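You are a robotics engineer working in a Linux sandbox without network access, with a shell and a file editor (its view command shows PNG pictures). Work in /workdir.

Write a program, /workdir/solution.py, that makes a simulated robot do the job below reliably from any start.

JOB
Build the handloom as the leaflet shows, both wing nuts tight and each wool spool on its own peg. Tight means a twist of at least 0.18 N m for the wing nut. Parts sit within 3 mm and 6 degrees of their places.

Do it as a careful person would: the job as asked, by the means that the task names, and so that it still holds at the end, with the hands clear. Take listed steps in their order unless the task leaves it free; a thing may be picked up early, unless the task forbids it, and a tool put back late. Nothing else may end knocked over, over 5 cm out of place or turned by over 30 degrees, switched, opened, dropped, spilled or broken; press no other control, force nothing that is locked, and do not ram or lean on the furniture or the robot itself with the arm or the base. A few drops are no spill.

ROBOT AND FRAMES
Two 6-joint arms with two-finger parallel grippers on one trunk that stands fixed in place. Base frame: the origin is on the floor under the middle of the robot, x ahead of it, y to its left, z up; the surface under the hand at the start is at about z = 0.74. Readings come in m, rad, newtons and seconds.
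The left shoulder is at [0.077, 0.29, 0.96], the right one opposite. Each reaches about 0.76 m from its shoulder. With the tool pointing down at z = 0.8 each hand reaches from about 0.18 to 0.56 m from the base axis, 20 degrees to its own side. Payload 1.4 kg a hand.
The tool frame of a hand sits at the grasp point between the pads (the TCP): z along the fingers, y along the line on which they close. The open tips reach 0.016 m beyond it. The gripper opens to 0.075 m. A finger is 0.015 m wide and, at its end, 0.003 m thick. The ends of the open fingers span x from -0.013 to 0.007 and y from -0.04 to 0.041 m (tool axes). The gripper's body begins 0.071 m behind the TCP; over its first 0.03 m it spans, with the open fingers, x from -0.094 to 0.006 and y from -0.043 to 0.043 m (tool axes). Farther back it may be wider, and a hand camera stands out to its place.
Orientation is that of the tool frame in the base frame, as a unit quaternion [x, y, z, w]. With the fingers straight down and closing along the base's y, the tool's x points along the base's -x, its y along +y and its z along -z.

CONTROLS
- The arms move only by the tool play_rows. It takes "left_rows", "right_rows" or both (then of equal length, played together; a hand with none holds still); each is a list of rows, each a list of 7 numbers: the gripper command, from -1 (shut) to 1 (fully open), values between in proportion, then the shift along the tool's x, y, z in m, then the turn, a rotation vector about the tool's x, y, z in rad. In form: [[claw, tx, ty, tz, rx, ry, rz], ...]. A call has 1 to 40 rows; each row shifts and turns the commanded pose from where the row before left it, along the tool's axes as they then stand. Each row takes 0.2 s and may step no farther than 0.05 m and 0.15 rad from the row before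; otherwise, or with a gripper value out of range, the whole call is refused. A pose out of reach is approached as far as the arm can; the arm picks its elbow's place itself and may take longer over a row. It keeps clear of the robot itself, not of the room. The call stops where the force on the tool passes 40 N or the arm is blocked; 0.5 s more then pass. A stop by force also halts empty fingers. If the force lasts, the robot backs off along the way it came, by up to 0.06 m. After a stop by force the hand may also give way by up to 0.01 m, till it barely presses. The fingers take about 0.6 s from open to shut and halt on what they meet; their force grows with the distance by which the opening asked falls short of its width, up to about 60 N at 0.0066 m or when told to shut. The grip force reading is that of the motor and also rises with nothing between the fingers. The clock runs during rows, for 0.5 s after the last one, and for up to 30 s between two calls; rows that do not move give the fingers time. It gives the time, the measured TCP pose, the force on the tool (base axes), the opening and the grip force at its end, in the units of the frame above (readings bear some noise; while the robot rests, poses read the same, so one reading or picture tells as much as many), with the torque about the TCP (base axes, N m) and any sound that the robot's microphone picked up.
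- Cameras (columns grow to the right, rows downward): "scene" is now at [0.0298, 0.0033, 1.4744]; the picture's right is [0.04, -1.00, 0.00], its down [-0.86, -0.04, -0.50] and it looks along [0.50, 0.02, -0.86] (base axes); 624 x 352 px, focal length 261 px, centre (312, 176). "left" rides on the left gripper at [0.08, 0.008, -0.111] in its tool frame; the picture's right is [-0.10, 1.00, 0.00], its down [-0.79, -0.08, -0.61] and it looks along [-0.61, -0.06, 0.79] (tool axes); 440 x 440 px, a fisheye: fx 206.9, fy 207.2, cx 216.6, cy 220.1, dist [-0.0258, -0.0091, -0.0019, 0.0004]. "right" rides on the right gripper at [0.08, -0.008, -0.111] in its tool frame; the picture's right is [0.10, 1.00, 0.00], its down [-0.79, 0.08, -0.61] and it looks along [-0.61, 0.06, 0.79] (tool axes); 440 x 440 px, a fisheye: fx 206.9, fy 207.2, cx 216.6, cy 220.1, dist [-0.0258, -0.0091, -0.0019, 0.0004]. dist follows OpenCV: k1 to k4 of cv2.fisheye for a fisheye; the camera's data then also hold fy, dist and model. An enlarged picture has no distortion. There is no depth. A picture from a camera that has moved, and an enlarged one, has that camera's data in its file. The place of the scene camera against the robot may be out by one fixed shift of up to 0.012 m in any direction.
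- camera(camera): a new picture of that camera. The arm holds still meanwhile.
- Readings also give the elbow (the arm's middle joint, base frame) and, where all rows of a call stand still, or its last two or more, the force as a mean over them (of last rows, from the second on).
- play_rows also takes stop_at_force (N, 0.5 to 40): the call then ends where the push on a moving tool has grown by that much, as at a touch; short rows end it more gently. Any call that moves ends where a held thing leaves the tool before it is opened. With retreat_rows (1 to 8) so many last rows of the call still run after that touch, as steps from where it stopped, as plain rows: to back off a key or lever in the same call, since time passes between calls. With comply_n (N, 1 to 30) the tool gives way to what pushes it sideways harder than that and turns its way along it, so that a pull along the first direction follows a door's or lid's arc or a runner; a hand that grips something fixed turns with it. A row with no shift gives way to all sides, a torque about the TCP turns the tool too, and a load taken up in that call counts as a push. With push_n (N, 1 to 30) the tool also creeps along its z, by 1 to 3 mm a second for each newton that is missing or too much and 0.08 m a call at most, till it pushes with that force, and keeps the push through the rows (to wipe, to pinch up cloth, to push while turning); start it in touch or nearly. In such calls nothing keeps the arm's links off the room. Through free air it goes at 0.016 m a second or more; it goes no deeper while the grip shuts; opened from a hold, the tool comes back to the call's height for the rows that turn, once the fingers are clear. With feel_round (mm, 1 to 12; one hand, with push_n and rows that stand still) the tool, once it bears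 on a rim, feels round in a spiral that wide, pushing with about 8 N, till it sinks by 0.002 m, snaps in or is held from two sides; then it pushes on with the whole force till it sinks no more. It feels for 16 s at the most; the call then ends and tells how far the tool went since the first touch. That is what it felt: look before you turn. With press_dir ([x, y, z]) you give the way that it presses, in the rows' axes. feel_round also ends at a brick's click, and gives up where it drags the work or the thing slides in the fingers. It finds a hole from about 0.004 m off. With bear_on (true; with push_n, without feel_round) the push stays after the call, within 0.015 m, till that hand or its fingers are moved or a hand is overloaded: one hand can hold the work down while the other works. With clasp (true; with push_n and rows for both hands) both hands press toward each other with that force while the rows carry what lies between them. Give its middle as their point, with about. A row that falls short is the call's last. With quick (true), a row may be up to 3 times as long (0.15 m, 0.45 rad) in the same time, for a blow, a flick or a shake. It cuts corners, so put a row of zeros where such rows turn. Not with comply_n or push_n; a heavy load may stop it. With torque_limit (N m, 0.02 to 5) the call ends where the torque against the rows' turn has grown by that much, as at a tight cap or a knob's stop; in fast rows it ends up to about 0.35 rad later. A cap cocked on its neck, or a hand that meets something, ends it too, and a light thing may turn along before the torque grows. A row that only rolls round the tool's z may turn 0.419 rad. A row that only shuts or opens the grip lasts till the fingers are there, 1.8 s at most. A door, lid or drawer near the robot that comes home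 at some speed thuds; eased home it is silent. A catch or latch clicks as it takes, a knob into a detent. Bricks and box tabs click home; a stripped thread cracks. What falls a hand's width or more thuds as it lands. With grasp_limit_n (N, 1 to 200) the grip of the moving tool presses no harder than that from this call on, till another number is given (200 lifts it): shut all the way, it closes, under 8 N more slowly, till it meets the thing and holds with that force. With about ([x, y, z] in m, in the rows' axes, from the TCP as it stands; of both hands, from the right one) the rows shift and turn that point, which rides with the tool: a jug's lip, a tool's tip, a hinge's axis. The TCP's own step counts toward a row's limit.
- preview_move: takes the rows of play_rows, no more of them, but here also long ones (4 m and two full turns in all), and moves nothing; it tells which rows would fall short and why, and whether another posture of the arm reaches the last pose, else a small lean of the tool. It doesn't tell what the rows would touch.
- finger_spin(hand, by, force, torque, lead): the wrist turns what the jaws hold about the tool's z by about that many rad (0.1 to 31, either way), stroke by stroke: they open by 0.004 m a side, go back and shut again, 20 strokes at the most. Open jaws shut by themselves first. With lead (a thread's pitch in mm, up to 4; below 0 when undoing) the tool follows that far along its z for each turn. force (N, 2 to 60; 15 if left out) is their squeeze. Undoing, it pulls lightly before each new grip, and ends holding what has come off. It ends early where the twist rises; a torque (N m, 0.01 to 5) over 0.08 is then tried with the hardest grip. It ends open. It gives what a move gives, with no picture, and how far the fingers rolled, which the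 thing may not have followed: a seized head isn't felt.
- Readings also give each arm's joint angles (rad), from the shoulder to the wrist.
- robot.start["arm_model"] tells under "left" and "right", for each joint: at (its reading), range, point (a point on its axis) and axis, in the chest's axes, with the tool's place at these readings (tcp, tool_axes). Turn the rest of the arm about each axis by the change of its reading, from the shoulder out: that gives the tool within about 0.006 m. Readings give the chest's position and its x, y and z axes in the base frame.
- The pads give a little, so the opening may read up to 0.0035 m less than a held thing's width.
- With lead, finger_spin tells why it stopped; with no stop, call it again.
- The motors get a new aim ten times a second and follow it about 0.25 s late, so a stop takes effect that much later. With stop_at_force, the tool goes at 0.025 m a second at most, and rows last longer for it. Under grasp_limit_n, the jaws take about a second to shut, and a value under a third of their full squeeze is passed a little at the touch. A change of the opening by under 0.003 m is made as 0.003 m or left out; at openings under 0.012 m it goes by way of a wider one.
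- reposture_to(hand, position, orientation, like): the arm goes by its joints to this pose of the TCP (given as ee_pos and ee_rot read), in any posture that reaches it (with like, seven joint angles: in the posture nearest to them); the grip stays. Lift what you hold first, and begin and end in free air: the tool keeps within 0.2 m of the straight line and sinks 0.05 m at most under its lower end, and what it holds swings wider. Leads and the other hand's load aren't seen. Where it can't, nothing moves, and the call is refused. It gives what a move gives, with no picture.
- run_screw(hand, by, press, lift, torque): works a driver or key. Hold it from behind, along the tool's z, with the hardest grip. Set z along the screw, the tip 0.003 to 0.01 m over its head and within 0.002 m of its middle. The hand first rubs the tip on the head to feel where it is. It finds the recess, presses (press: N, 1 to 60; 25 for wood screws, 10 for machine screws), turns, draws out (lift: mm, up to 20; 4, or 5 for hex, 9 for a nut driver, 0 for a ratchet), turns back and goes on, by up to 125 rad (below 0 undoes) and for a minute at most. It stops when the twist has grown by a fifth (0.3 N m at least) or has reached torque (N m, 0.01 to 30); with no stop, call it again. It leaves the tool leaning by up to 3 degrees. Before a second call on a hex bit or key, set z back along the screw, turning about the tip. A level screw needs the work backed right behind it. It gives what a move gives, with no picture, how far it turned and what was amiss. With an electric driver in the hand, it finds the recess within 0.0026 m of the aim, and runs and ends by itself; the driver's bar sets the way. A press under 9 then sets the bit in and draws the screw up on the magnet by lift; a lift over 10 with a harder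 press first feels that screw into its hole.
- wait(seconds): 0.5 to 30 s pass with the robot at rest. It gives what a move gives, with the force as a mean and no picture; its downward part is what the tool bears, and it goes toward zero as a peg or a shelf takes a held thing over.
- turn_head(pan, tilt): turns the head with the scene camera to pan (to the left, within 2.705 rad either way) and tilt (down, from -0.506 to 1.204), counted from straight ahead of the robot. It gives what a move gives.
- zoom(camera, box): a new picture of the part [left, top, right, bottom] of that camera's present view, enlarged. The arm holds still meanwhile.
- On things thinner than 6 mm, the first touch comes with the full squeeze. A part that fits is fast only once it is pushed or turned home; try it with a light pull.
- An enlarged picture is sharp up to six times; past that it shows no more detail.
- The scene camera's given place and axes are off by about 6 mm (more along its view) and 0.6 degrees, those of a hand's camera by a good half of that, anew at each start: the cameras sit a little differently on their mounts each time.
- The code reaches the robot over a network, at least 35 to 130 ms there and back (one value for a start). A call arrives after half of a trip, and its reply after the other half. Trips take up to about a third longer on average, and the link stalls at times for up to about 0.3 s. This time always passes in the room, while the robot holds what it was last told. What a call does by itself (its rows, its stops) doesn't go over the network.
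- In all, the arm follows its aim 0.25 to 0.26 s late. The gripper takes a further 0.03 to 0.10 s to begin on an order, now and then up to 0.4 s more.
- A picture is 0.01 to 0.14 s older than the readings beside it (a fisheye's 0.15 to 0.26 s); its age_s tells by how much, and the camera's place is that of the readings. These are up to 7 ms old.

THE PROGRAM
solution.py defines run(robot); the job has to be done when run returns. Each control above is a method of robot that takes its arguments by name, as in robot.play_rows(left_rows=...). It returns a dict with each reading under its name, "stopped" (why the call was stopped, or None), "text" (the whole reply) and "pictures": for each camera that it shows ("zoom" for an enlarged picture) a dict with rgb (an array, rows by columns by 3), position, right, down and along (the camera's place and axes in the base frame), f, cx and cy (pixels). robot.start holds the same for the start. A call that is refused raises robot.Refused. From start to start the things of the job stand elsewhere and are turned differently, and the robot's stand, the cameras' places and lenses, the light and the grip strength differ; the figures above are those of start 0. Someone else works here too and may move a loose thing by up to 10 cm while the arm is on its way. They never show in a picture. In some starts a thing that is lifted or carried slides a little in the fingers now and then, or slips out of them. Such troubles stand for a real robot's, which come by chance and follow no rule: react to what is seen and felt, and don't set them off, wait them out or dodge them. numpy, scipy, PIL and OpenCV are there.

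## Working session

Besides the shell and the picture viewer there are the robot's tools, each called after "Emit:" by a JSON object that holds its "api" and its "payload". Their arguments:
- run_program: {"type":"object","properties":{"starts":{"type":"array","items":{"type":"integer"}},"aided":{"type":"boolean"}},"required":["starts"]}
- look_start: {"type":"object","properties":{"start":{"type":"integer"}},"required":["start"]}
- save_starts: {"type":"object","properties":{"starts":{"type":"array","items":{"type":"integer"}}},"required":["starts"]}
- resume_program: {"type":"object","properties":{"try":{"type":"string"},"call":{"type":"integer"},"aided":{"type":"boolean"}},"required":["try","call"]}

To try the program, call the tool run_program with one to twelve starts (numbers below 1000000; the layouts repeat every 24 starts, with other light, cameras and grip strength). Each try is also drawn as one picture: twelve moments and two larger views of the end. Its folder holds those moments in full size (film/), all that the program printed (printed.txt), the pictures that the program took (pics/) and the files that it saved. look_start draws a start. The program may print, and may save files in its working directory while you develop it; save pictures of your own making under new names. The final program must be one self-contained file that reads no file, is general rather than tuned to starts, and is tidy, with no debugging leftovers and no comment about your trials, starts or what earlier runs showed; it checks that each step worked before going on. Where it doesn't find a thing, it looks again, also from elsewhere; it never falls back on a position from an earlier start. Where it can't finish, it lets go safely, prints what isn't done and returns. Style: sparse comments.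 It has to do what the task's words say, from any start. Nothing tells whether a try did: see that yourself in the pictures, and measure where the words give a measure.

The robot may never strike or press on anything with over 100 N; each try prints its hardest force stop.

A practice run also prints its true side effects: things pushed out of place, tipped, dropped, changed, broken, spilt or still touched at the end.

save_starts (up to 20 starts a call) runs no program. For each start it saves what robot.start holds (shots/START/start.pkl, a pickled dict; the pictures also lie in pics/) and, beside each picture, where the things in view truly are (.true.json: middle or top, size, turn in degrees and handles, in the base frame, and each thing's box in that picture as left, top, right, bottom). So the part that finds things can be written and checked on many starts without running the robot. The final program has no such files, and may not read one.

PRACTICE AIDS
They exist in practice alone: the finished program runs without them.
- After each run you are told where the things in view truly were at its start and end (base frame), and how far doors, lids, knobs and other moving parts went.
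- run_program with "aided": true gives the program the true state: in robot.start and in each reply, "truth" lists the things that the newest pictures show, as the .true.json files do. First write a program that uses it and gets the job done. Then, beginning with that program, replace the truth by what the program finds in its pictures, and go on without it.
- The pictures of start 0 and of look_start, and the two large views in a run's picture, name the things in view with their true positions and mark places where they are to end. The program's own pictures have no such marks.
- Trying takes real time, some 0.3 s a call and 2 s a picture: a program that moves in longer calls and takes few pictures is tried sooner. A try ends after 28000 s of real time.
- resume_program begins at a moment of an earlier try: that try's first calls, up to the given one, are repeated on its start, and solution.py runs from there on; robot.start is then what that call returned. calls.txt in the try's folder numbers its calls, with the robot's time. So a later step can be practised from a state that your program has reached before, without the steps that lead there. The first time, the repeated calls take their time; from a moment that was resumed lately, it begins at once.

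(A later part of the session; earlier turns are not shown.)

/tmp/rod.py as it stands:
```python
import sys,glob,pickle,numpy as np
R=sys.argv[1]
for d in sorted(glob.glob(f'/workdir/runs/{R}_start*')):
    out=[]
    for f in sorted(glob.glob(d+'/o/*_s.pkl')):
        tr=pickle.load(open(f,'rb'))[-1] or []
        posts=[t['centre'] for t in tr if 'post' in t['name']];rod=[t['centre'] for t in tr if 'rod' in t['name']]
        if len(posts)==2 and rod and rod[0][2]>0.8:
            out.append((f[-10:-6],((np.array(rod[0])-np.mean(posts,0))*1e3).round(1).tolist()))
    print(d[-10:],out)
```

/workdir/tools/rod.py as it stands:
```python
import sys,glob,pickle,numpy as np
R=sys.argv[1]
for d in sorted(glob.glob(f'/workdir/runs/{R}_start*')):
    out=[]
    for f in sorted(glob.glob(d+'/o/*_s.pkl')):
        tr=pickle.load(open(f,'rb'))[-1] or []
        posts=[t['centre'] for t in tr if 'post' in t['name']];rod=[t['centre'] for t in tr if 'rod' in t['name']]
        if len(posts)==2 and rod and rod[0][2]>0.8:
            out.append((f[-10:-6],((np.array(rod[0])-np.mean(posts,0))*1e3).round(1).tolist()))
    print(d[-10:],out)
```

```bash
cd /workdir; for s in 27 28 31 32 35 36 38 40 41 44 45; do echo -n "$s: "; awk '/ step /{st=$0; sub(/^[0-9]+ step /,"",st); if(st!=last && st ~ /nut|top/) printf "| %s ", substr(st,1,1); last=st} / inspect / && st ~ /heddle/ {s=$0; sub(/.*inspect \[ */,"",s); split(s,a,/[ \]]+/); printf "%s(%s) ", a[2], a[1]}' runs/037_start$s/log.txt; echo; done; ./py /tmp/rod.py 037 | cut -c1-330
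```

```text
27: 1.3(0.64) | t | l 3.35(0.81) 2.81(1.03) 1.3(0.37) | r 1.5(0.01) 
28: 0.79(-0.58) | t | l 6.8(-0.37) 0.8(0.08) | r -0.5(-0.06) 
31: 0.8(0.77) | t | l 1.81(0.98) 2.3(0.2) -0.2(0.41) | r -1.(0.1) 
32: 0.8(0.95) | t | l 2.81(0.04) 1.28(1.34) -0.2(0.99) | r -0.5(0.12) 
35: 0.81(0.67) | t | l 3.82(0.02) 1.3(-0.2) | r 0.01(-0.1) 
36: 0.3(0.31) | t | l 1.8(0.8) 0.3(0.2) | r -0.5(-0.16) 
38: 0.3(-0.22) | t | l 2.32(0.37) 0.3(0.61) | r 0.(0.11) 
40: 0.3(0.14) | t | l 1.3(0.71) -1.7(0.73) -0.7(0.5) | r -1.(0.01) 
41: 1.81(0.46) 0.8(0.5) | t | l 2.8(0.29) 2.81(0.51) 3.3(0.62) 0.3(0.5) | r -0.49(0.3) 
44: -0.69(-0.96) | t | l 2.31(0.56) 0.31(0.98) | r -1.(0.71) 
45: -0.7(0.27) | t | l -0.2(-0.03) | r -0.5(-0.17) 
37_start27 [('0533', [-36.0, 0.0, 19.0]), ('0846', [-36.0, 5.0, 19.0]), ('0907', [-35.0, 2.0, 19.0]), ('1339', [-36.0, 2.5, 19.0]), ('1346', [-36.0, 2.5, 19.0]), ('1358', [-36.0, 2.5, 19.0]), ('1365', [-36.0, 2.5, 19.0]), ('1432', [-36.0, 2.5, 19.0]), ('1439', [-36.0, 2.5, 19.0]), ('1451', [-36.0, 2.5, 19.0]), ('1458', [-36.0, 2
37_start28 [('0561', [-35.0, 0.0, 19.0]), ('0913', [-35.0, 6.0, 19.0]), ('1435', [-35.5, -0.5, 19.0]), ('1521', [-35.5, -0.5, 19.0])]
37_start31 [('0784', [-36.0, 2.0, 19.0]), ('0837', [-36.0, 1.0, 19.0]), ('1282', [-36.0, -1.0, 19.0]), ('1407', [-36.0, -1.0, 19.0])]
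37_start32 [('0756', [-36.0, 3.0, 19.0]), ('0799', [-36.0, -0.0, 19.0]), ('1217', [-36.0, -1.0, 19.0]), ('1314', [-36.0, -1.0, 19.0]), ('1399', [-36.0, -1.0, 19.0])]
37_start35 [('0494', [-333.0, -492.0, 132.0]), ('0570', [-35.0, 1.0, 19.0]), ('0957', [-35.5, 4.0, 19.0]), ('1367', [-35.5, 2.0, 19.0]), ('1561', [-35.5, 2.0, 19.0])]
37_start36 [('0847', [-36.0, 0.5, 19.0]), ('1302', [-35.5, 1.0, 19.0]), ('1327', [-35.5, 1.0, 19.0]), ('1418', [-35.5, 1.0, 19.0])]
37_start37 []
37_start38 [('0799', [-36.0, 3.0, 19.0]), ('1267', [-36.0, 0.0, 19.0]), ('1331', [-36.0, 0.0, 19.0]), ('1450', [-36.0, 0.0, 19.0])]
37_start40 [('0850', [-36.5, 1.0, 19.0]), ('0907', [-35.5, -2.0, 19.0]), ('1367', [-35.5, -0.5, 19.0]), ('1456', [-35.5, -0.5, 19.0])]
37_start41 [('0478', [-36.0, 2.0, 19.0]), ('0876', [-35.0, 3.0, 19.0]), ('0913', [-35.0, 3.0, 19.0]), ('0926', [-35.0, 3.0, 19.0]), ('0972', [-35.0, 3.0, 19.0]), ('1410', [-35.5, -0.0, 19.0]), ('1423', [-35.5, -0.0, 19.0]), ('1430', [-35.5, -0.0, 19.0]), ('1497', [-35.5, -0.0, 19.0]), ('1504', [-35.5, -0.0, 19.0]), ('1516', [-35
37_start44 [('0424', [-36.0, -1.0, 19.0]), ('0781', [-35.0, 2.0, 19.0]), ('1299', [-35.5, -0.5, 19.0]), ('1374', [-35.5, -0.5, 19.0])]
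37_start45 [('1132', [-35.5, -0.0, 19.0]), ('1199', [-35.5, -0.0, 19.0]), ('1299', [-35.5, -0.0, 19.0])]
```

```bash
cd /workdir; ./L 037 28 1235 1262 200; echo; ./L 037 37 540 568 220
```

```text
1235 move r 2 miss [-0.1 1.8 -0.4 0.6 0.9 0.5] F [-3.63, -5.39, -0.32] gap 15.5
1236 move r 2 miss [-0.3 1.6 -0.6 0.8 1. 0.8] F [-4.4, -7.19, -0.27] gap 15.5
1237 move r 2 miss [0.1 1.2 -0.6 0.5 0.9 0.2] F [-4.47, -6.82, -0.05] gap 15.5
1237 stroke right n 18 turn -90 to go -0.0 gap 15.5 15.5 idle 0.04 [0.1, 0.08, 0.08, 0.06, 0.04, 0.03, 0.08, 0.1, 0.02]
1240 move r 17 miss [-0.6 -0.5 -0.7 -0.1 0.3 -0.1] F [-5.77, -0.35, -2.42] gap 55.5
1242 loom 0.82 
1242 look r agree 0.85 tool [0 0 0.3 -0.1 -0.1 0] base [0.02 -0.18] nut 171/0.84 d[0.3 -0.4 0.1 0 0 0]est-true [14.8 2.5 -0.9] tilt 0.0/0
1242 round [-0.85 -0.35 -0.56] -0
1242 heading 39 lean 4 across 90
1244 move r 2 miss [-0.2 0.3 0.4 0.2 0.8 0] F [1.1, 0.5, -0.4] gap 37.4
1244 stroke right n 18 turn -10 to go -0.1 gap 38.9 37.4 idle 0.04 [-0.16]
1245 STOPPED play_rows stopped in row 1 (right hand): the held thing left the tool; the commanded pose is now the measured one
1247 move r 2 miss [0.9 0.9 2.5 0.4 -1. 0.5] F [4.19, 1.08, 0.74] gap 55.9
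1249 loom 0.85 
1249 look r agree 0.87 tool [-0.2 -1.1 -0.2 0.1 0.1 -0.2] base [-0.14 0.49] nut 184/0.90 d[-0.1 0.6 0.1 0 0 72.3]est-true [13.5 2.3 -0.8] tilt 0.0/0
1249 round [0.79 -0.75 2.28] 0
1250 move r 9 miss [-1.6 -0.9 -0.7 0.1 -0.2 0.2] F [-2.9, -2.06, 0.08] gap 55.9
1252 loom 0.86 
1252 look r agree 0.88 tool [0.2 -0.1 0.3 0 -0.1 0] base [0.02 0] nut 154/0.90 d[0.1 -0.1 0 0 0 -0.2]est-true [13.6 2.2 -0.9] tilt 0.0/0
1252 steer [1.5 1.01 0.36]
1252 heading 29 lean 4 across 18
1253 move r 5 miss [0.8 0.4 -0.4 0.3 -0.8 0.4] F [-4.65, -4.35, -2.28] gap 55.9
1255 loom 0.85 
1255 look r agree 0.87 tool [-0.5 1.1 -0.1 0.2 0.1 0.3] base [0.09 0.26] nut 136/0.77 d[0 0.4 -0.1 0 0 0.1]est-true [13.5 2.7 -1.] tilt 0.0/0
1255 round [0.31 1.28 -0.32] 1
1255 heading 11 lean 4 across 0
1257 move r 2 miss [0 0 0.3 0 -0.2 0.4] F [-4.59, -5.02, -0.41] gap 15.9
1258 move r 2 miss [-0.4 0.4 0.1 -0.1 -0.1 0.6] F [-1.55, -3.7, -0.39] gap 15.5
1259 move r 2 miss [-0.2 0.6 -0.3 -0.4 -0.1 0.7] F [-3.75, -5.67, -0.07] gap 15.5
1260 move r 1 miss [0.6 0.4 5.5 -0.5 -0.8 0.5] F [-4.55, -5.77, 0.14] gap 15.5
1261 move r 1 miss [1.2 -0.1 5.5 -0.2 -1. 0.5] F [-4.44, -5.86, -0.06] gap 15.5
1262 move r 1 miss [1.1 -0.4 5.5 -0.3 -0.9 0.3] F [-3.83, -5.43, 0.17] gap 15.2

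540 loom 0.91 
540 look l agree 0.92 tool [0.1 0.1 0.3 0 0 0] base [0.04 0.09] held 113/0.99 d[-0.1 0 0 0 -0.1 0] est-true [5. 1.9 -0.6] tilt 0.2/1
540 gate 64.0 0.6413887469915505 60.06218969501009
541 move l 10 miss [0.5 -0.3 3.7 -0.1 -0.1 0] F [0.87, -1.73, 2.39] gap 14.9
543 loom 0.96 
543 look l agree 0.94 tool [0.1 0.2 0.1 0 -0.1 0.1] base [0.22 0.07] held 112/1.00 d[0 0 0 0 0 -0.1] est-true [5.2 1.5 -0.7] tilt 0.4/1
543 down 0.460758648439887 33.96623630709239
544 move l 13 miss [0.2 -0.3 3.8 -0.5 -0.4 -0.1] F [-0.35, -0.11, 2.45] gap 14.9
546 loom 0.96 
546 look l agree 0.93 tool [0 0 -0.1 0.1 -0.1 0] base [0.12 0.11] held 111/0.97 d[-0.1 0 0.2 0.1 0.1 0.2] est-true [5.4 2.3 -0.6] tilt 0.6/1
546 down 0.86617871447143 1.082492325645168
549 move l 10 miss [1.2 2.4 -2.9 0.4 0 0] F [-0.44, 0.36, -3.49] gap 29.0
551 loom 0.95 
551 look l agree 0.94 tool [-2.5 -1.7 -1.1 0 0.2 -0.4] base [0.25 -0.08] bracket 298/0.94 d[0.3 -0.4 0.4 0.1 -2.1 -0.3]est-true [3.7 2.3 0.2] tilt 2.2/3
551 inspect [0.04 -0.36 0.43] [0.1, -2.1, -0.3] 0.94 298
551 plan left bracket left 10.1 bracket [707.27 224.04 739.92] [-46.6 0 17.39] [252.16 692.81 -675.59] skew 20 0
553 move l 32 miss [2.3 1.8 2.9 0.4 -0.2 0.4] F [1.18, -0.08, 2.21] gap 23.0
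555 loom 0.00 
555 look l agree 0.71 tool [1.1 0.5 3.2 -0.1 -0.5 0.1] base [0 0] bracket 390/0.72 d[4.8 -2.3 0 0 0 4.7]est-true [1.8 1.7 0.2] tilt 0.1/0
556 move l 11 miss [0.6 0 2.7 0.2 -0.3 -0.4] F [-9.62, 0.72, 1.86] gap 23.0
558 loom 0.00 
558 find bracket 0.74 [768.0, 237.0, 750.0, 0]
558 look l agree 0.60 tool [-0.1 -0.8 -0.1 0 0.1 -0.1] base [0 0] bracket 381/0.30 d[0 0 0 0 0 0]est-true [-56.2 0.7 0.2] tilt 0.1/0 ['bracket 0.42']
558 SETBACK left bracket the bracket is not where it was
559 move l 6 miss [-2. -0.5 -7.8 0 0.9 0.1] F [-1.13, 0.47, -3.66] gap 23.0
560 move l 34 miss [0.2 0.9 0.8 0.3 0 -0.3] F [2.24, 6.16, 2.44] gap 23.0
568 locate tray 0.94 0.94 [-0.26 -0.11] 0.0
568 locate base 0.93 0.93 [-0.02 -0.07] 0.1
568 ends 0.70 -0.5
568 SETBACK left bracket no way to bring the left bracket
```

```bash
cd /workdir; ./L 037 27 830 945 190 | grep -v " loom \|locate"
```

```text
830 move l 7 miss [2.9 -3.2 2.2 -0.3 -0.2 0.1] F [6.5, -2.31, -0.13] gap 56.3
833 look l agree 0.89 tool [0.6 0.1 -0.5 0.1 0 0] base [1.06 0.25] nut 188/0.91 d[0.8 0.2 0.1 0.3 -1.1 0.2]est-true [2.2 0.6 -1.] tilt 1.1/0
833 inspect [-0.02 -0.13 0] [0.3, -1.1, 0.1] 0.91 188
834 move l 12 miss [4.3 -0.1 1.8 -0.2 0 0.8] F [-7.08, 6.72, -4.28] gap 56.3
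837 ends 3.32 2.5
837 look l agree 0.88 tool [1.1 0.8 1. 0 -0.3 0.2] base [1.33 0.03] rod 299/0.83 d[2.1 2.6 -0.6 2.2 -0.2 1.7]est-true [5.1 -1.4 -0.8] tilt 45.7/67
837 inspect [0.81 3.35 -0.58] [2.3, -0.2, 1.7] 0.83 299
837 SETBACK heddle rod the heddle rod is not in its seat
838 move l 31 miss [-12.7 -7.5 0 0.5 0.2 1.5] F [1.38, 3.36, 1.01] gap 56.3
846 ends 1.39 2.0
846 plan heddle rod right 0.1 rod [453.79 51.64 869.2] [0 0 -0.79] [0 43.62 -999.05] skew 0 0
849 move r 41 miss [-1. 1.5 1. 0.5 0.2 -0.1] F [0.28, 0.51, 2.39] gap 25.8
852 ends 0.81 -0.5
852 look r agree 0.89 tool [0 -1.9 -0.4 -0.3 0.1 -0.1] base [0.45 0.05] rod 235/0.94 d[-0.2 -0.5 0 0 0 0.7]est-true [5.6 0.1 -0.8] tilt 45.7/67
853 move r 10 miss [-0.7 -1.6 0.5 -0.2 -0.1 -0.3] F [-4.23, -4.62, 0.79] gap 25.8
856 ends 0.81 -0.5
856 look r agree 0.92 tool [-1.6 1.6 0.2 0 0.1 0.3] base [0.54 -0.12] rod 257/0.95 d[0.3 -0.5 0 0 0 0.1]est-true [5.9 -0.4 -0.8] tilt 45.7/67
856 steer [2.56 -0.41 -0.73]
857 move r 9 miss [0.4 0.9 2.8 0.4 -0.2 0.2] F [-2.87, -2.43, 1.51] gap 25.8
860 ends 0.68 0.5
860 look r agree 0.93 tool [0.1 0.2 0.2 0 0 0] base [0.05 0.15] rod 255/0.94 d[0.1 0.5 0 0 0 -0.2]est-true [6. 0.1 -0.8] tilt 45.7/67
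860 steer [-0.35 -0.6 -2.97]
861 move r 9 miss [-1.2 -1.8 -0.7 -0.3 0.1 0.1] F [-5.04, -6.05, 0.67] gap 25.8
864 ends -0.00 -220.0
864 look r agree 0.92 tool [0.2 -0.1 -0.3 0 0 -0.1] base [-0.2 0.11] rod 262/0.89 d[0.1 0 0 0 0 0.1]est-true [6.1 0.1 -0.8] tilt 45.7/67
864 steer [1.17 2.02 1.05]
865 move r 9 miss [-0.1 -0.5 -1.3 -0.1 0.3 -0.2] F [-5.56, -6.36, 0.4] gap 25.8
868 ends -0.00 -220.0
868 look r agree 0.92 tool [-0.2 -0.2 0.2 0 0 0] base [-0.09 -0.07] rod 263/0.87 d[-0.2 0 0 0 0 0]est-true [5.9 0.1 -0.7] tilt 45.7/67
868 steer [0.1 0.77 1.12]
869 gap 0.0126 14.0
869 deliver 0.0 0
873 ends -0.00 -220.0
873 look r agree 0.91 tool [0 0 0 0 0 0] base [0 -0.15] held 214/0.94 d[-0.1 0 -0.8 0 3.1 0.2] est-true [4.6 -0.9 0] tilt 45.5/67
874 move r 2 miss [0.6 3.4 -0.6 0.1 -0.1 0.3] F [3.1, 6.24, -0.34] gap 12.6
878 ends -0.00 -220.0
878 look r agree 0.91 tool [0 0.3 -0.3 0 0 0] base [0.02 -0.01] held 221/0.97 d[0 0 -0.3 0 -0.1 0] est-true [5.2 -0.2 0] tilt 45.6/67
878 down 3.8555352820103086 0.6139954937778302
879 move r 2 miss [0.4 2.4 -0.6 0.2 -0.2 0.2] F [1.13, 2.27, -0.55] gap 12.6
883 ends -0.00 -220.0
883 look r agree 0.90 tool [0 -0.1 -0.1 0 0 0] base [-0.08 -0.06] held 223/0.96 d[0 0 -0.3 0 -0.1 0] est-true [4.2 -0.6 0.2] tilt 45.7/67
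883 down 2.536337623756784 0.8628534587887815
884 move r 1 miss [0.4 1.6 -0.4 0.3 -0.1 0.1] F [1.28, 2.7, -0.86] gap 12.6
888 ends -0.00 -220.0
888 look r agree 0.90 tool [-0.1 0.2 -0.2 0 0 0] base [0.04 0.01] held 223/0.96 d[0 0 -0.2 0 -0.2 0] est-true [4. -0.1 0.4] tilt 45.7/67
888 down 1.9532776418375062 1.322817766633011
891 move r 10 miss [1. 1.3 -3.1 0.1 0.4 0.3] F [4.94, 6.26, -1.0] gap 26.6
893 move r 40 miss [-1.1 2.6 -5.2 0.7 0.5 -0.1] F [0.64, -0.24, -2.91] gap 26.6
895 move l 31 miss [0 -1. 2.7 -0.4 -0.2 -0.1] F [-0.18, -1.07, 2.43] gap 56.3
898 ends 4.30 2.0
898 look l agree 0.91 tool [-1.4 -2.3 0 0 0.2 -0.3] base [-0.2 0.09] rod 331/0.89 d[0.9 2.2 -0.6 0.6 -0.4 0.3]est-true [4.7 1. -0.8] tilt 45.9/67
898 inspect [1.03 2.81 -0.62] [0.7, -0.4, 0.2] 0.89 331
898 SETBACK heddle rod the heddle rod is not in its seat
899 move l 31 miss [-0.2 0.4 -0.5 0.1 0.1 -0.3] F [1.95, 5.14, 2.12] gap 56.3
907 ends 1.51 0.5
907 plan heddle rod left 0.1 rod [454.22 49.51 869.16] [0 20 0.01] [0 -216.44 -976.3] skew 0 0
909 move l 36 miss [0.6 1. 1.9 0.3 -0.2 0] F [-0.25, -1.59, 2.64] gap 26.2
912 ends 1.26 1.5
912 look l agree 0.92 tool [1.1 -0.5 1.1 -0.2 -0.1 -0.1] base [0.15 -0.55] rod 237/0.95 d[-0.1 -1.5 0 0 0 0]est-true [5.2 0 -0.8] tilt 45.9/67
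913 move l 10 miss [-0.7 0.3 3. 0.3 -0.4 0] F [-0.62, -0.58, 2.44] gap 26.2
916 ends 0.77 0.5
916 look l agree 0.93 tool [0 -0.1 0.1 -0.1 0 0] base [-0.04 -0.1] rod 255/0.99 d[-0.2 -0.5 0 0 0 -0.1]est-true [5. -0.5 -0.8] tilt 45.9/67
916 steer [0.43 -0.68 -3.05]
917 move l 9 miss [0 1. 0.5 -0.1 -0.1 0.1] F [-1.22, 0.4, 2.19] gap 26.2
920 ends 0.11 -102.00000000000001
920 look l agree 0.81 tool [-0.2 0.1 -0.5 -0.1 -0.1 0] base [-3.37 -0.13] rod 258/0.98 d[-0.8 0 0 0 0 0.1]est-true [4.2 -0.5 -0.8] tilt 45.9/67 ['lower beam 0.33']
920 steer [-0.57 -1.07 0.08]
921 gap 0.0126 14.0
921 deliver 0.0 0
925 ends 0.19 -107.5
929 ends 0.22 -107.0
929 look l agree 0.89 tool [0.2 0 0.6 0.2 0 -0.1] base [2.87 -2.51] held 209/0.99 d[0 -0.1 0.2 0 -0.7 0] est-true [4.4 -0.2 -0.5] tilt 46.0/67
929 look l agree 0.89 tool [0.1 0.3 0.5 0.2 0.1 -0.1] base [3.11 0.27] held 209/0.99 d[0 -0.1 0.2 0 -0.7 0] est-true [4.4 -0.2 -0.5] tilt 46.0/67
930 move l 1 miss [-0.5 0.4 -1.2 0.2 0.1 -0.1] F [-5.35, 7.54, 0.28] gap 12.6
934 ends 0.17 -106.5
934 look l agree 0.92 tool [0 0 0.1 0 0.1 0] base [-0.09 0.27] held 207/0.95 d[0 0 -0.1 0 0 -0.1] est-true [5.1 -0.8 -0.3] tilt 44.8/66
934 down 0.5080750807934685 0.13766918197932743
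937 move l 10 miss [0.2 0.4 -5.9 0.1 0.7 0] F [1.66, -1.33, -2.18] gap 26.6
938 move l 29 miss [0.7 1.1 -5.3 0.7 0.4 -0.1] F [0.73, -1.03, -2.62] gap 26.6
941 ends 4.62 -0.5
941 look l agree 0.92 tool [-0.2 0.3 -1.7 0.2 0.3 0] base [-0.13 0.2] rod 332/0.86 d[0.1 0.7 -0.3 0 -0.4 0.2]est-true [4.6 1.6 -0.6] tilt 45.4/66
941 inspect [0.37 1.3 -0.28] [0.1, -0.3, 0.1] 0.86 332
941 plan right wing nut right 2.3 nut [659.62 -207.26 745.99] [0 0 10.16] [642.79 0 -766.04] skew 0 0
942 move l 31 miss [1.1 0.9 -0.8 0.1 0.1 -0.1] F [2.13, 6.64, 2.21] gap 26.6
945 move r 33 miss [0.9 1.2 3.6 0.3 -0.3 0.2] F [-5.55, -2.18, 1.66] gap 29.6
```

```bash
cd /workdir; wc -l src/*; cat mk.sh; cat x/full.py; cat x/inj1.py; ls runs | tail -15
```

```text
   180 src/a_geom.py
    80 src/b_kit.py
   285 src/c_vision.py
   264 src/d_arm.py
   148 src/e_plan.py
   134 src/f_parts.py
   240 src/g_survey.py
   220 src/h_cell.py
   274 src/i_job.py
   207 src/j_job.py
  2032 total
#!/bin/bash
# mk.sh [experiment.py]: solution.py = src + hooks + experiment
cd /workdir; if [ -n "$1" ]; then cat src/*.py hook.py $1 > solution.py; else cat src/*.py > solution.py; fi; python3 -m py_compile solution.py && wc -l solution.py
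@guarded
def run(robot):
    job=begin(robot)
    try: job.build()
    finally: print([s.name for s in job.slots if not s.done()],sum(s.setbacks for s in job.slots),ROBOT[0].calls)
GROUPS=[['red spool','blue spool','cream spool','orange spool']]
DROP=[None];WHICH=[None]
_play=Proxy.__getattr__
def getter(s,k):
    f=_play(s,k)
    if k!='play_rows': return f
    def g(**kw):
        key=[x for x in kw if x.endswith('_rows')][0]
        if DROP[0] and len(kw[key])>DROP[0]+3:
            rows=[list(r) for r in kw[key][:DROP[0]+1]];rows[-1][0]=1.0;DROP[0]=None
            out=f(**{key:rows});out['stopped']='injected slip';log('INJECT',len(rows));return out
        return f(**kw)
    return g
Proxy.__getattr__=getter
_deliver=Handler.deliver
def deliver(self,arm,slot):
    if slot.name in WHICH[0]:
        WHICH[0].remove(slot.name);DROP[0]=int(RNG[0].integers(4,13))
    try: return _deliver(self,arm,slot)
    finally: DROP[0]=None
Handler.deliver=deliver;RNG=[None];LIMIT_S[0]=8000
@guarded
def run(robot):
    RNG[0]=np.random.default_rng(int(abs(robot.start['left_ee_pos'][0])*1e5))
    WHICH[0]=[str(RNG[0].choice(g)) for g in GROUPS]
    job=begin(robot);log('inject',WHICH[0])
    try: job.build()
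    finally: print([s.name for s in job.slots if not s.done()],sum(s.setbacks for s in job.slots),ROBOT[0].calls)
036_start5
036_start7
036_start8
037_start27
037_start28
037_start31
037_start32
037_start35
037_start36
037_start37
037_start38
037_start40
037_start41
037_start44
037_start45
```

```bash
cd /workdir; cat src/a_geom* src/b_kit*
```

```text
import copy
import itertools

import cv2
import numpy as np
from scipy.ndimage import gaussian_filter1d
from scipy.optimize import linear_sum_assignment
from scipy.sparse.csgraph import dijkstra
from scipy.spatial import ConvexHull
from scipy.spatial.transform import Rotation

MM = 1e-3
DEG = np.pi / 180
EX, EY, EZ = np.eye(3)


# ---------------------------------------------------------------- poses

def skew(v):
    return np.cross(np.eye(3), np.asarray(v, float)[..., None, :])


def rot(v):
    a = np.linalg.norm(v, axis=-1)[..., None, None] + 1e-12
    K = skew(v) / a
    return np.eye(3) + np.sin(a) * K + (1 - np.cos(a)) * K @ K


def rotvec(R):
    return Rotation.from_matrix(R).as_rotvec()


def pose(p=(0, 0, 0), R=None, yaw=0.0):
    R = rot(np.multiply.outer(yaw, EZ)) if R is None else R
    T = np.zeros(np.broadcast_shapes(np.shape(p)[:-1], R.shape[:-2]) + (4, 4))
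    T[..., :3, :3], T[..., :3, 3], T[..., 3, 3] = R, p, 1
    return T


def inv(T):
    R = T[..., :3, :3].swapaxes(-1, -2)
    return pose(-(R @ T[..., :3, 3:])[..., 0], R)


def apply(T, P):
    return np.asarray(P) @ T[:3, :3].T + T[:3, 3]


def moved(T, d):
    """T shifted by d[:3] and turned about its own origin by d[3:], in world axes."""
    return pose(T[..., :3, 3] + d[..., :3], rot(d[..., 3:]) @ T[..., :3, :3])


def between(A, B):
    turn = rotvec(B[..., :3, :3] @ A[..., :3, :3].swapaxes(-1, -2))
    return np.concatenate([B[..., :3, 3] - A[..., :3, 3], turn], -1)


def turned(axis, angle, about=(0, 0, 0)):
    R = rot(np.multiply.outer(angle, axis))
    return pose(about - R @ about, R)


def yaws(n):
    return turned(EZ, np.arange(n) * 2 * np.pi / n)


def raised(T, dz):
    return pose(np.multiply.outer(dz, EZ)) @ T


def yaw_of(T):
    return np.arctan2(T[1, 0], T[0, 0])


def tilt_of(T):
    return np.arccos(np.clip(T[2, 2], -1, 1))


def wrap(a, period=2 * np.pi):
    return (a + period / 2) % period - period / 2


def norm(v):
    return float(np.linalg.norm(v))


# ---------------------------------------------------------------- shapes (sizes in mm)

def box(x0, x1, y0, y1, z0, z1):
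    return np.array(list(itertools.product((x0, x1), (y0, y1), (z0, z1))), float)


def squares(*profile):
    return np.vstack([box(-side / 2, side / 2, -side / 2, side / 2, z, z)[::2] for side, z in profile])


def lathe(profile, x=0.0, y=0.0, n=24):
    a = np.arange(n) * 2 * np.pi / n
    return np.vstack([np.c_[x + r * np.cos(a), y + r * np.sin(a), np.full(n, z)] for r, z in profile])


def pierced(x0, x1, y0, y1, z0, z1, hx, hys, side):
    """A slab with square holes in a row along y, as boxes."""
    h = side / 2
    cuts = [y0] + [y + s for y in hys for s in (-h, h)] + [y1]
    return ([box(x0, hx - h, y0, y1, z0, z1), box(hx + h, x1, y0, y1, z0, z1)]
            + [box(hx - h, hx + h, a, b, z0, z1) for a, b in zip(cuts[::2], cuts[1::2])])


class Shape:
    """A union of convex solids, with points along the edges that a camera can see."""

    def __init__(self, solids, rims=(), step=1.5, hidden=(), skin=None, grow=0.0):
        planes, edges, faces = [], [], []
        for k, pts in enumerate(list(solids) + list(hidden)):
            hull = ConvexHull(pts * MM)
            eq = hull.equations
            planes.append(eq[np.unique(eq.round(5) + 0.0, axis=0, return_index=True)[1]])
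            faces += list(hull.points[hull.simplices])
            for i, near in enumerate(hull.neighbors if k < len(solids) else ()):
                for j in near:
                    if j > i and eq[i, :3] @ eq[j, :3] < 0.9999:
                        a, b = hull.points[np.intersect1d(hull.simplices[i], hull.simplices[j])]
                        edges.append((a, b, eq[i, :3], eq[j, :3]))
        for x, y, z, r in rims:
            ring = lathe([(r, z)], x, y) * MM
            edges += [(a, b, EZ, EZ) for a, b in zip(ring, np.roll(ring, 1, 0))]
        self.planes, self.grow = np.vstack(planes), grow * MM
        self.first = np.cumsum([0] + [len(p) for p in planes[:-1]])
        self.solids = [pts * MM for pts in list(solids) + list(hidden)]
        self.corners = np.vstack(self.solids)
        self.middle = (self.corners.min(0) + self.corners.max(0)) / 2
        self.half = self.corners.max(0) - self.middle
        self.radius = np.linalg.norm(self.corners - self.middle, axis=1).max()
        if skin:
            self.skin = self.cover(faces, skin * MM)
        rows = []
        for a, b, n1, n2 in edges:
            n = max(1, round(norm(b - a) / (step * MM)))
            rows += [np.r_[a + (b - a) * (i + 0.5) / n, (b - a) / n, n1, n2] for i in range(n)]
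        P, T, N1, N2 = np.split(np.array(rows).reshape(-1, 12), 4, axis=1)
        cos = (N1 * N2).sum(1)
        rim = cos > 0.9999
        side1, side2, beyond = (self.distance(P + d * 2e-4) < 0 for d in (N1 - N2, N2 - N1, N1 + N2))
        hollow = beyond & (side1 != side2) & (abs(cos) < 0.1)
        N1, N2 = np.where((hollow & side1)[:, None], -N1, N1), np.where((hollow & side2)[:, None], -N2, N2)
        keep = rim | hollow | ~(side1 | side2 | beyond)
        self.P, self.T, self.N1, self.N2 = P[keep], T[keep], N1[keep], N2[keep]
        self.rim, self.hollow, self.sharp = rim[keep], hollow[keep], cos[keep] < 0.6
        self.rank = np.arange(len(self.P)) * 0.6180339887 % 1

    def cover(self, faces, step):
        """Points about a step apart all over the faces."""
        P = [self.corners]
        for face in faces:
            n = int(2 * np.ptp(face, axis=0).max() / step) + 1
            a, b = np.array(np.triu_indices(n + 1)) / n
            P.append(np.c_[a, b - a, 1 - b] @ face)
        P = np.vstack(P)
        P = P[np.unique(np.rint((P - self.middle) / step), axis=0, return_index=True)[1]]
        return P[self.distance(P) > -0.5 * MM]

    def distance(self, P):
        """A lower bound on the distance of points (in the shape's frame) from it."""
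        d = P @ self.planes[:, :3].T + self.planes[:, 3]
        return np.maximum.reduceat(d, self.first, axis=1).min(1)

    def hides(self, eye, P, grow=0.0):
        d = P - eye
        t = np.clip(d @ (self.middle - eye) / (d * d).sum(1), 0, 1)
        near = np.flatnonzero(np.linalg.norm(eye + t[:, None] * d - self.middle, axis=1) < self.radius + grow)
        out = np.zeros(len(P), bool)
        if len(near):
            rate = d[near] @ self.planes[:, :3].T
            t = (grow - self.planes[:, :3] @ eye - self.planes[:, 3]) / np.where(abs(rate) < 1e-12, 1e-12, rate)
            enter = np.maximum.reduceat(np.where(rate < 0, t, 0), self.first, axis=1)
            leave = np.minimum.reduceat(np.where(rate >= 0, t, 1), self.first, axis=1)
            out[near] = (enter < leave).any(1)
        return out


# ---------------------------------------------------------------- the kit
# Each part's frame has z up and x away from the robot, as it stands in the finished loom.

TABLE, FLOOR = 0.74, 0.746
POSTS, PEGS = (-100, 100), (-99, -33, 33, 99)


def kit_shapes():
    def section(side, z0, z1):
        return squares((side, z0), (side, z1 - 1.5), (side - 2.1, z1))

    def prong(back, face):
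        return np.vstack([box(back, face, -8, 8, 7.4, 18.1), box(back, face + 1.6 * np.sign(back - face), -8, 8, 7.4, 20.7)])

    def bar(half):
        return lathe([(4.7, -half), (4.7, half)], n=16)

    a = np.arange(16) * np.pi / 8
    oval = np.c_[9 * np.cos(a), 5.25 * np.sin(a)] @ rot(EZ * 54 * DEG)[:2, :2].T + [13.2, 10.7]
    wing = np.vstack([np.c_[oval[:, 0], np.full(16, y), oval[:, 1]] for y in (-1.8, 1.8)])
    slope = rot(EY * 30 * DEG)
    return {
        "base": Shape(pierced(-75, 75, -135, 135, 0, 25.7, 40, POSTS, 16.8)
                      + [lathe([(3.9, 25.7), (3.9, 54.5), (2.6, 55.8)], -46.1, y) for y in PEGS]),
        "post": Shape([squares((13.8, 0), (15.8, 1.5), (15.8, 19.6)), section(25.7, 19.6, 33.7), section(21, 33.7, 104),
                       section(15.7, 104, 168), lathe([(3.9, 168), (3.9, 196.8), (3, 198)])], step=1, skin=4),
        "lower beam": Shape(pierced(-17, 17, -125, 125, 0, 21.7, 0, POSTS, 22.6), skin=6),
        "top beam": Shape([box(-17, 17, -125, 125, 0, 15.8)], [(0, y, 15.8, 5.1) for y in POSTS], skin=6),
        "bracket": Shape(pierced(-15.9, 15.9, -15.9, 15.9, 0, 15.6, 0, (0,), 16.8)
                         + [box(-50, -15.9, -8, 8, 0, 7.4), prong(-22.2, -27.3), prong(-50, -43.3)], step=1, skin=4),
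        "rod": Shape([lathe([(6, -125), (7, -124), (7, 124), (6, 125)])[:, [1, 2, 0]]], skin=5),
        "spool": Shape([lathe([(14.3, 1.9), (18.6, 8), (18.6, 42), (14.3, 48.1)], n=32), lathe([(14, 0), (14, 50)], n=32)],
                       [(0, 0, 48.9, 4.6)], step=1, skin=5),
        "nut": Shape([lathe([(8.6, 0), (8.6, 10.7)]), wing, wing * [-1, 1, 1]], [(0, 0, 10.7, 4.3)], step=1, skin=3),
        "racks": Shape([box(25.2, 144.9, -222, -178.1, 6, 26.4)] + [box(28, 139.6, y - 4.8, y + 4.8, 6, 13.5) for y in (-75, 75)]
                       + [box(x - 4.7, x + 4.7, -333, -307, 6, 15.3) for x in (-75.5, 75.5)], step=2),
        "tray": Shape([bar(335)[:, [0, 2, 1]] + [x, 0, 9.1] for x in (-170.8, 170.8)]
                      + [bar(140)[:, [2, 0, 1]] + [0, y, 9.1] for y in (-366, 366)], step=5,
                      hidden=[lathe([(4.7, 0), (4.7, 13.8)], x * (140 + 31 * np.cos(t)), y * (335 + 31 * np.sin(t)), 8)
                              for x in (-1, 1) for y in (-1, 1) for t in np.arange(1, 5) * np.pi / 10]),
        "floor": Shape([], hidden=[box(-172, 172, -367, 367, 0, 6)]),
        "leaflet": Shape([box(0, 2, -211, 211, 3, 303) @ slope.T, box(-0.6, 0, -163, -38.5, 14, 82.5) @ slope.T], step=3,
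                         hidden=[np.vstack([box(20, 195, -205, 205, 0, 1), box(150, 151, -205, 205, 240, 241)])]),
    }


SHAPES = kit_shapes()


# ---------------------------------------------------------------- the robot's shape

def finger(side):
    def section(z, x, inner, outer, taper=0.0):
        return np.array([[6.2 - (z - 14) / 55, inner, z], [6.2 - (z - 14) / 55, outer, z],
                         [x, inner * 0.65, z], [x, outer - taper, z]]) * [1, side, 1]

    cuts = [section(14, -5.3, 0, 2.8, 1.1), section(-12.5, -29, 1.4, 7.2, 0.9), section(-28, -43, 2.7, 13.3, 0.7),
            section(-48, -66, 4, 25), section(-56, -94, 4, 29), section(-74, -94, 4, 29)]
    pieces = [np.vstack(pair) for pair in zip(cuts, cuts[1:])]
    return (Shape(pieces[:2], step=0.7, skin=2.5, grow=0.8), Shape([], hidden=pieces[2:], skin=7, grow=2))


def hand(side):
    """The gripper's body, and its camera, which sits towards `side` of the tool's y."""
    body = [box(-94, 6, -45, 45, -91, -66), lathe([(30, -91), (30, -200)], -44, 0, 12), box(-95, -70, -17, 17, -121, -91)]
    cube = box(-11, 11, -11, 11, -24, -2) @ rot(EY * -38 * DEG).T + [80, 8 * side, -111]
    stalk = np.vstack([box(-20, -19, -4, 4, -130, -120), box(80, 81, 8 * side - 4, 8 * side + 4, -127, -118)])
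    return Shape([], hidden=body, skin=8, grow=2), Shape([], hidden=[cube, stalk], skin=5, grow=2)


# Upper arm, forearm and wrist, from the shoulder, with the upper arm upright and the rest level.
LINKS = [Shape([], hidden=solids, skin=18, grow=10) for solids in (
    [box(-15, 55, -38, 38, 140, 300)],
    [box(-15, 70, -38, 38, 230, 355), box(60, 290, -32, 32, 294, 356)],
    [box(240, 345, -38, 38, 290, 358), box(295, 373, -33, 33, 355, 422)])]
FINGERS = {side: finger(side) for side in (1, -1)}
STAND = Shape([], hidden=[box(-300, 160, -425, 425, 700, 893)] + [lathe([(68, 880), (68, 1010)], 60, y, 12) for y in (-300, 300)])
TABLETOP = Shape([], hidden=[box(150, 1000, -800, 800, 700, TABLE / MM)])
```

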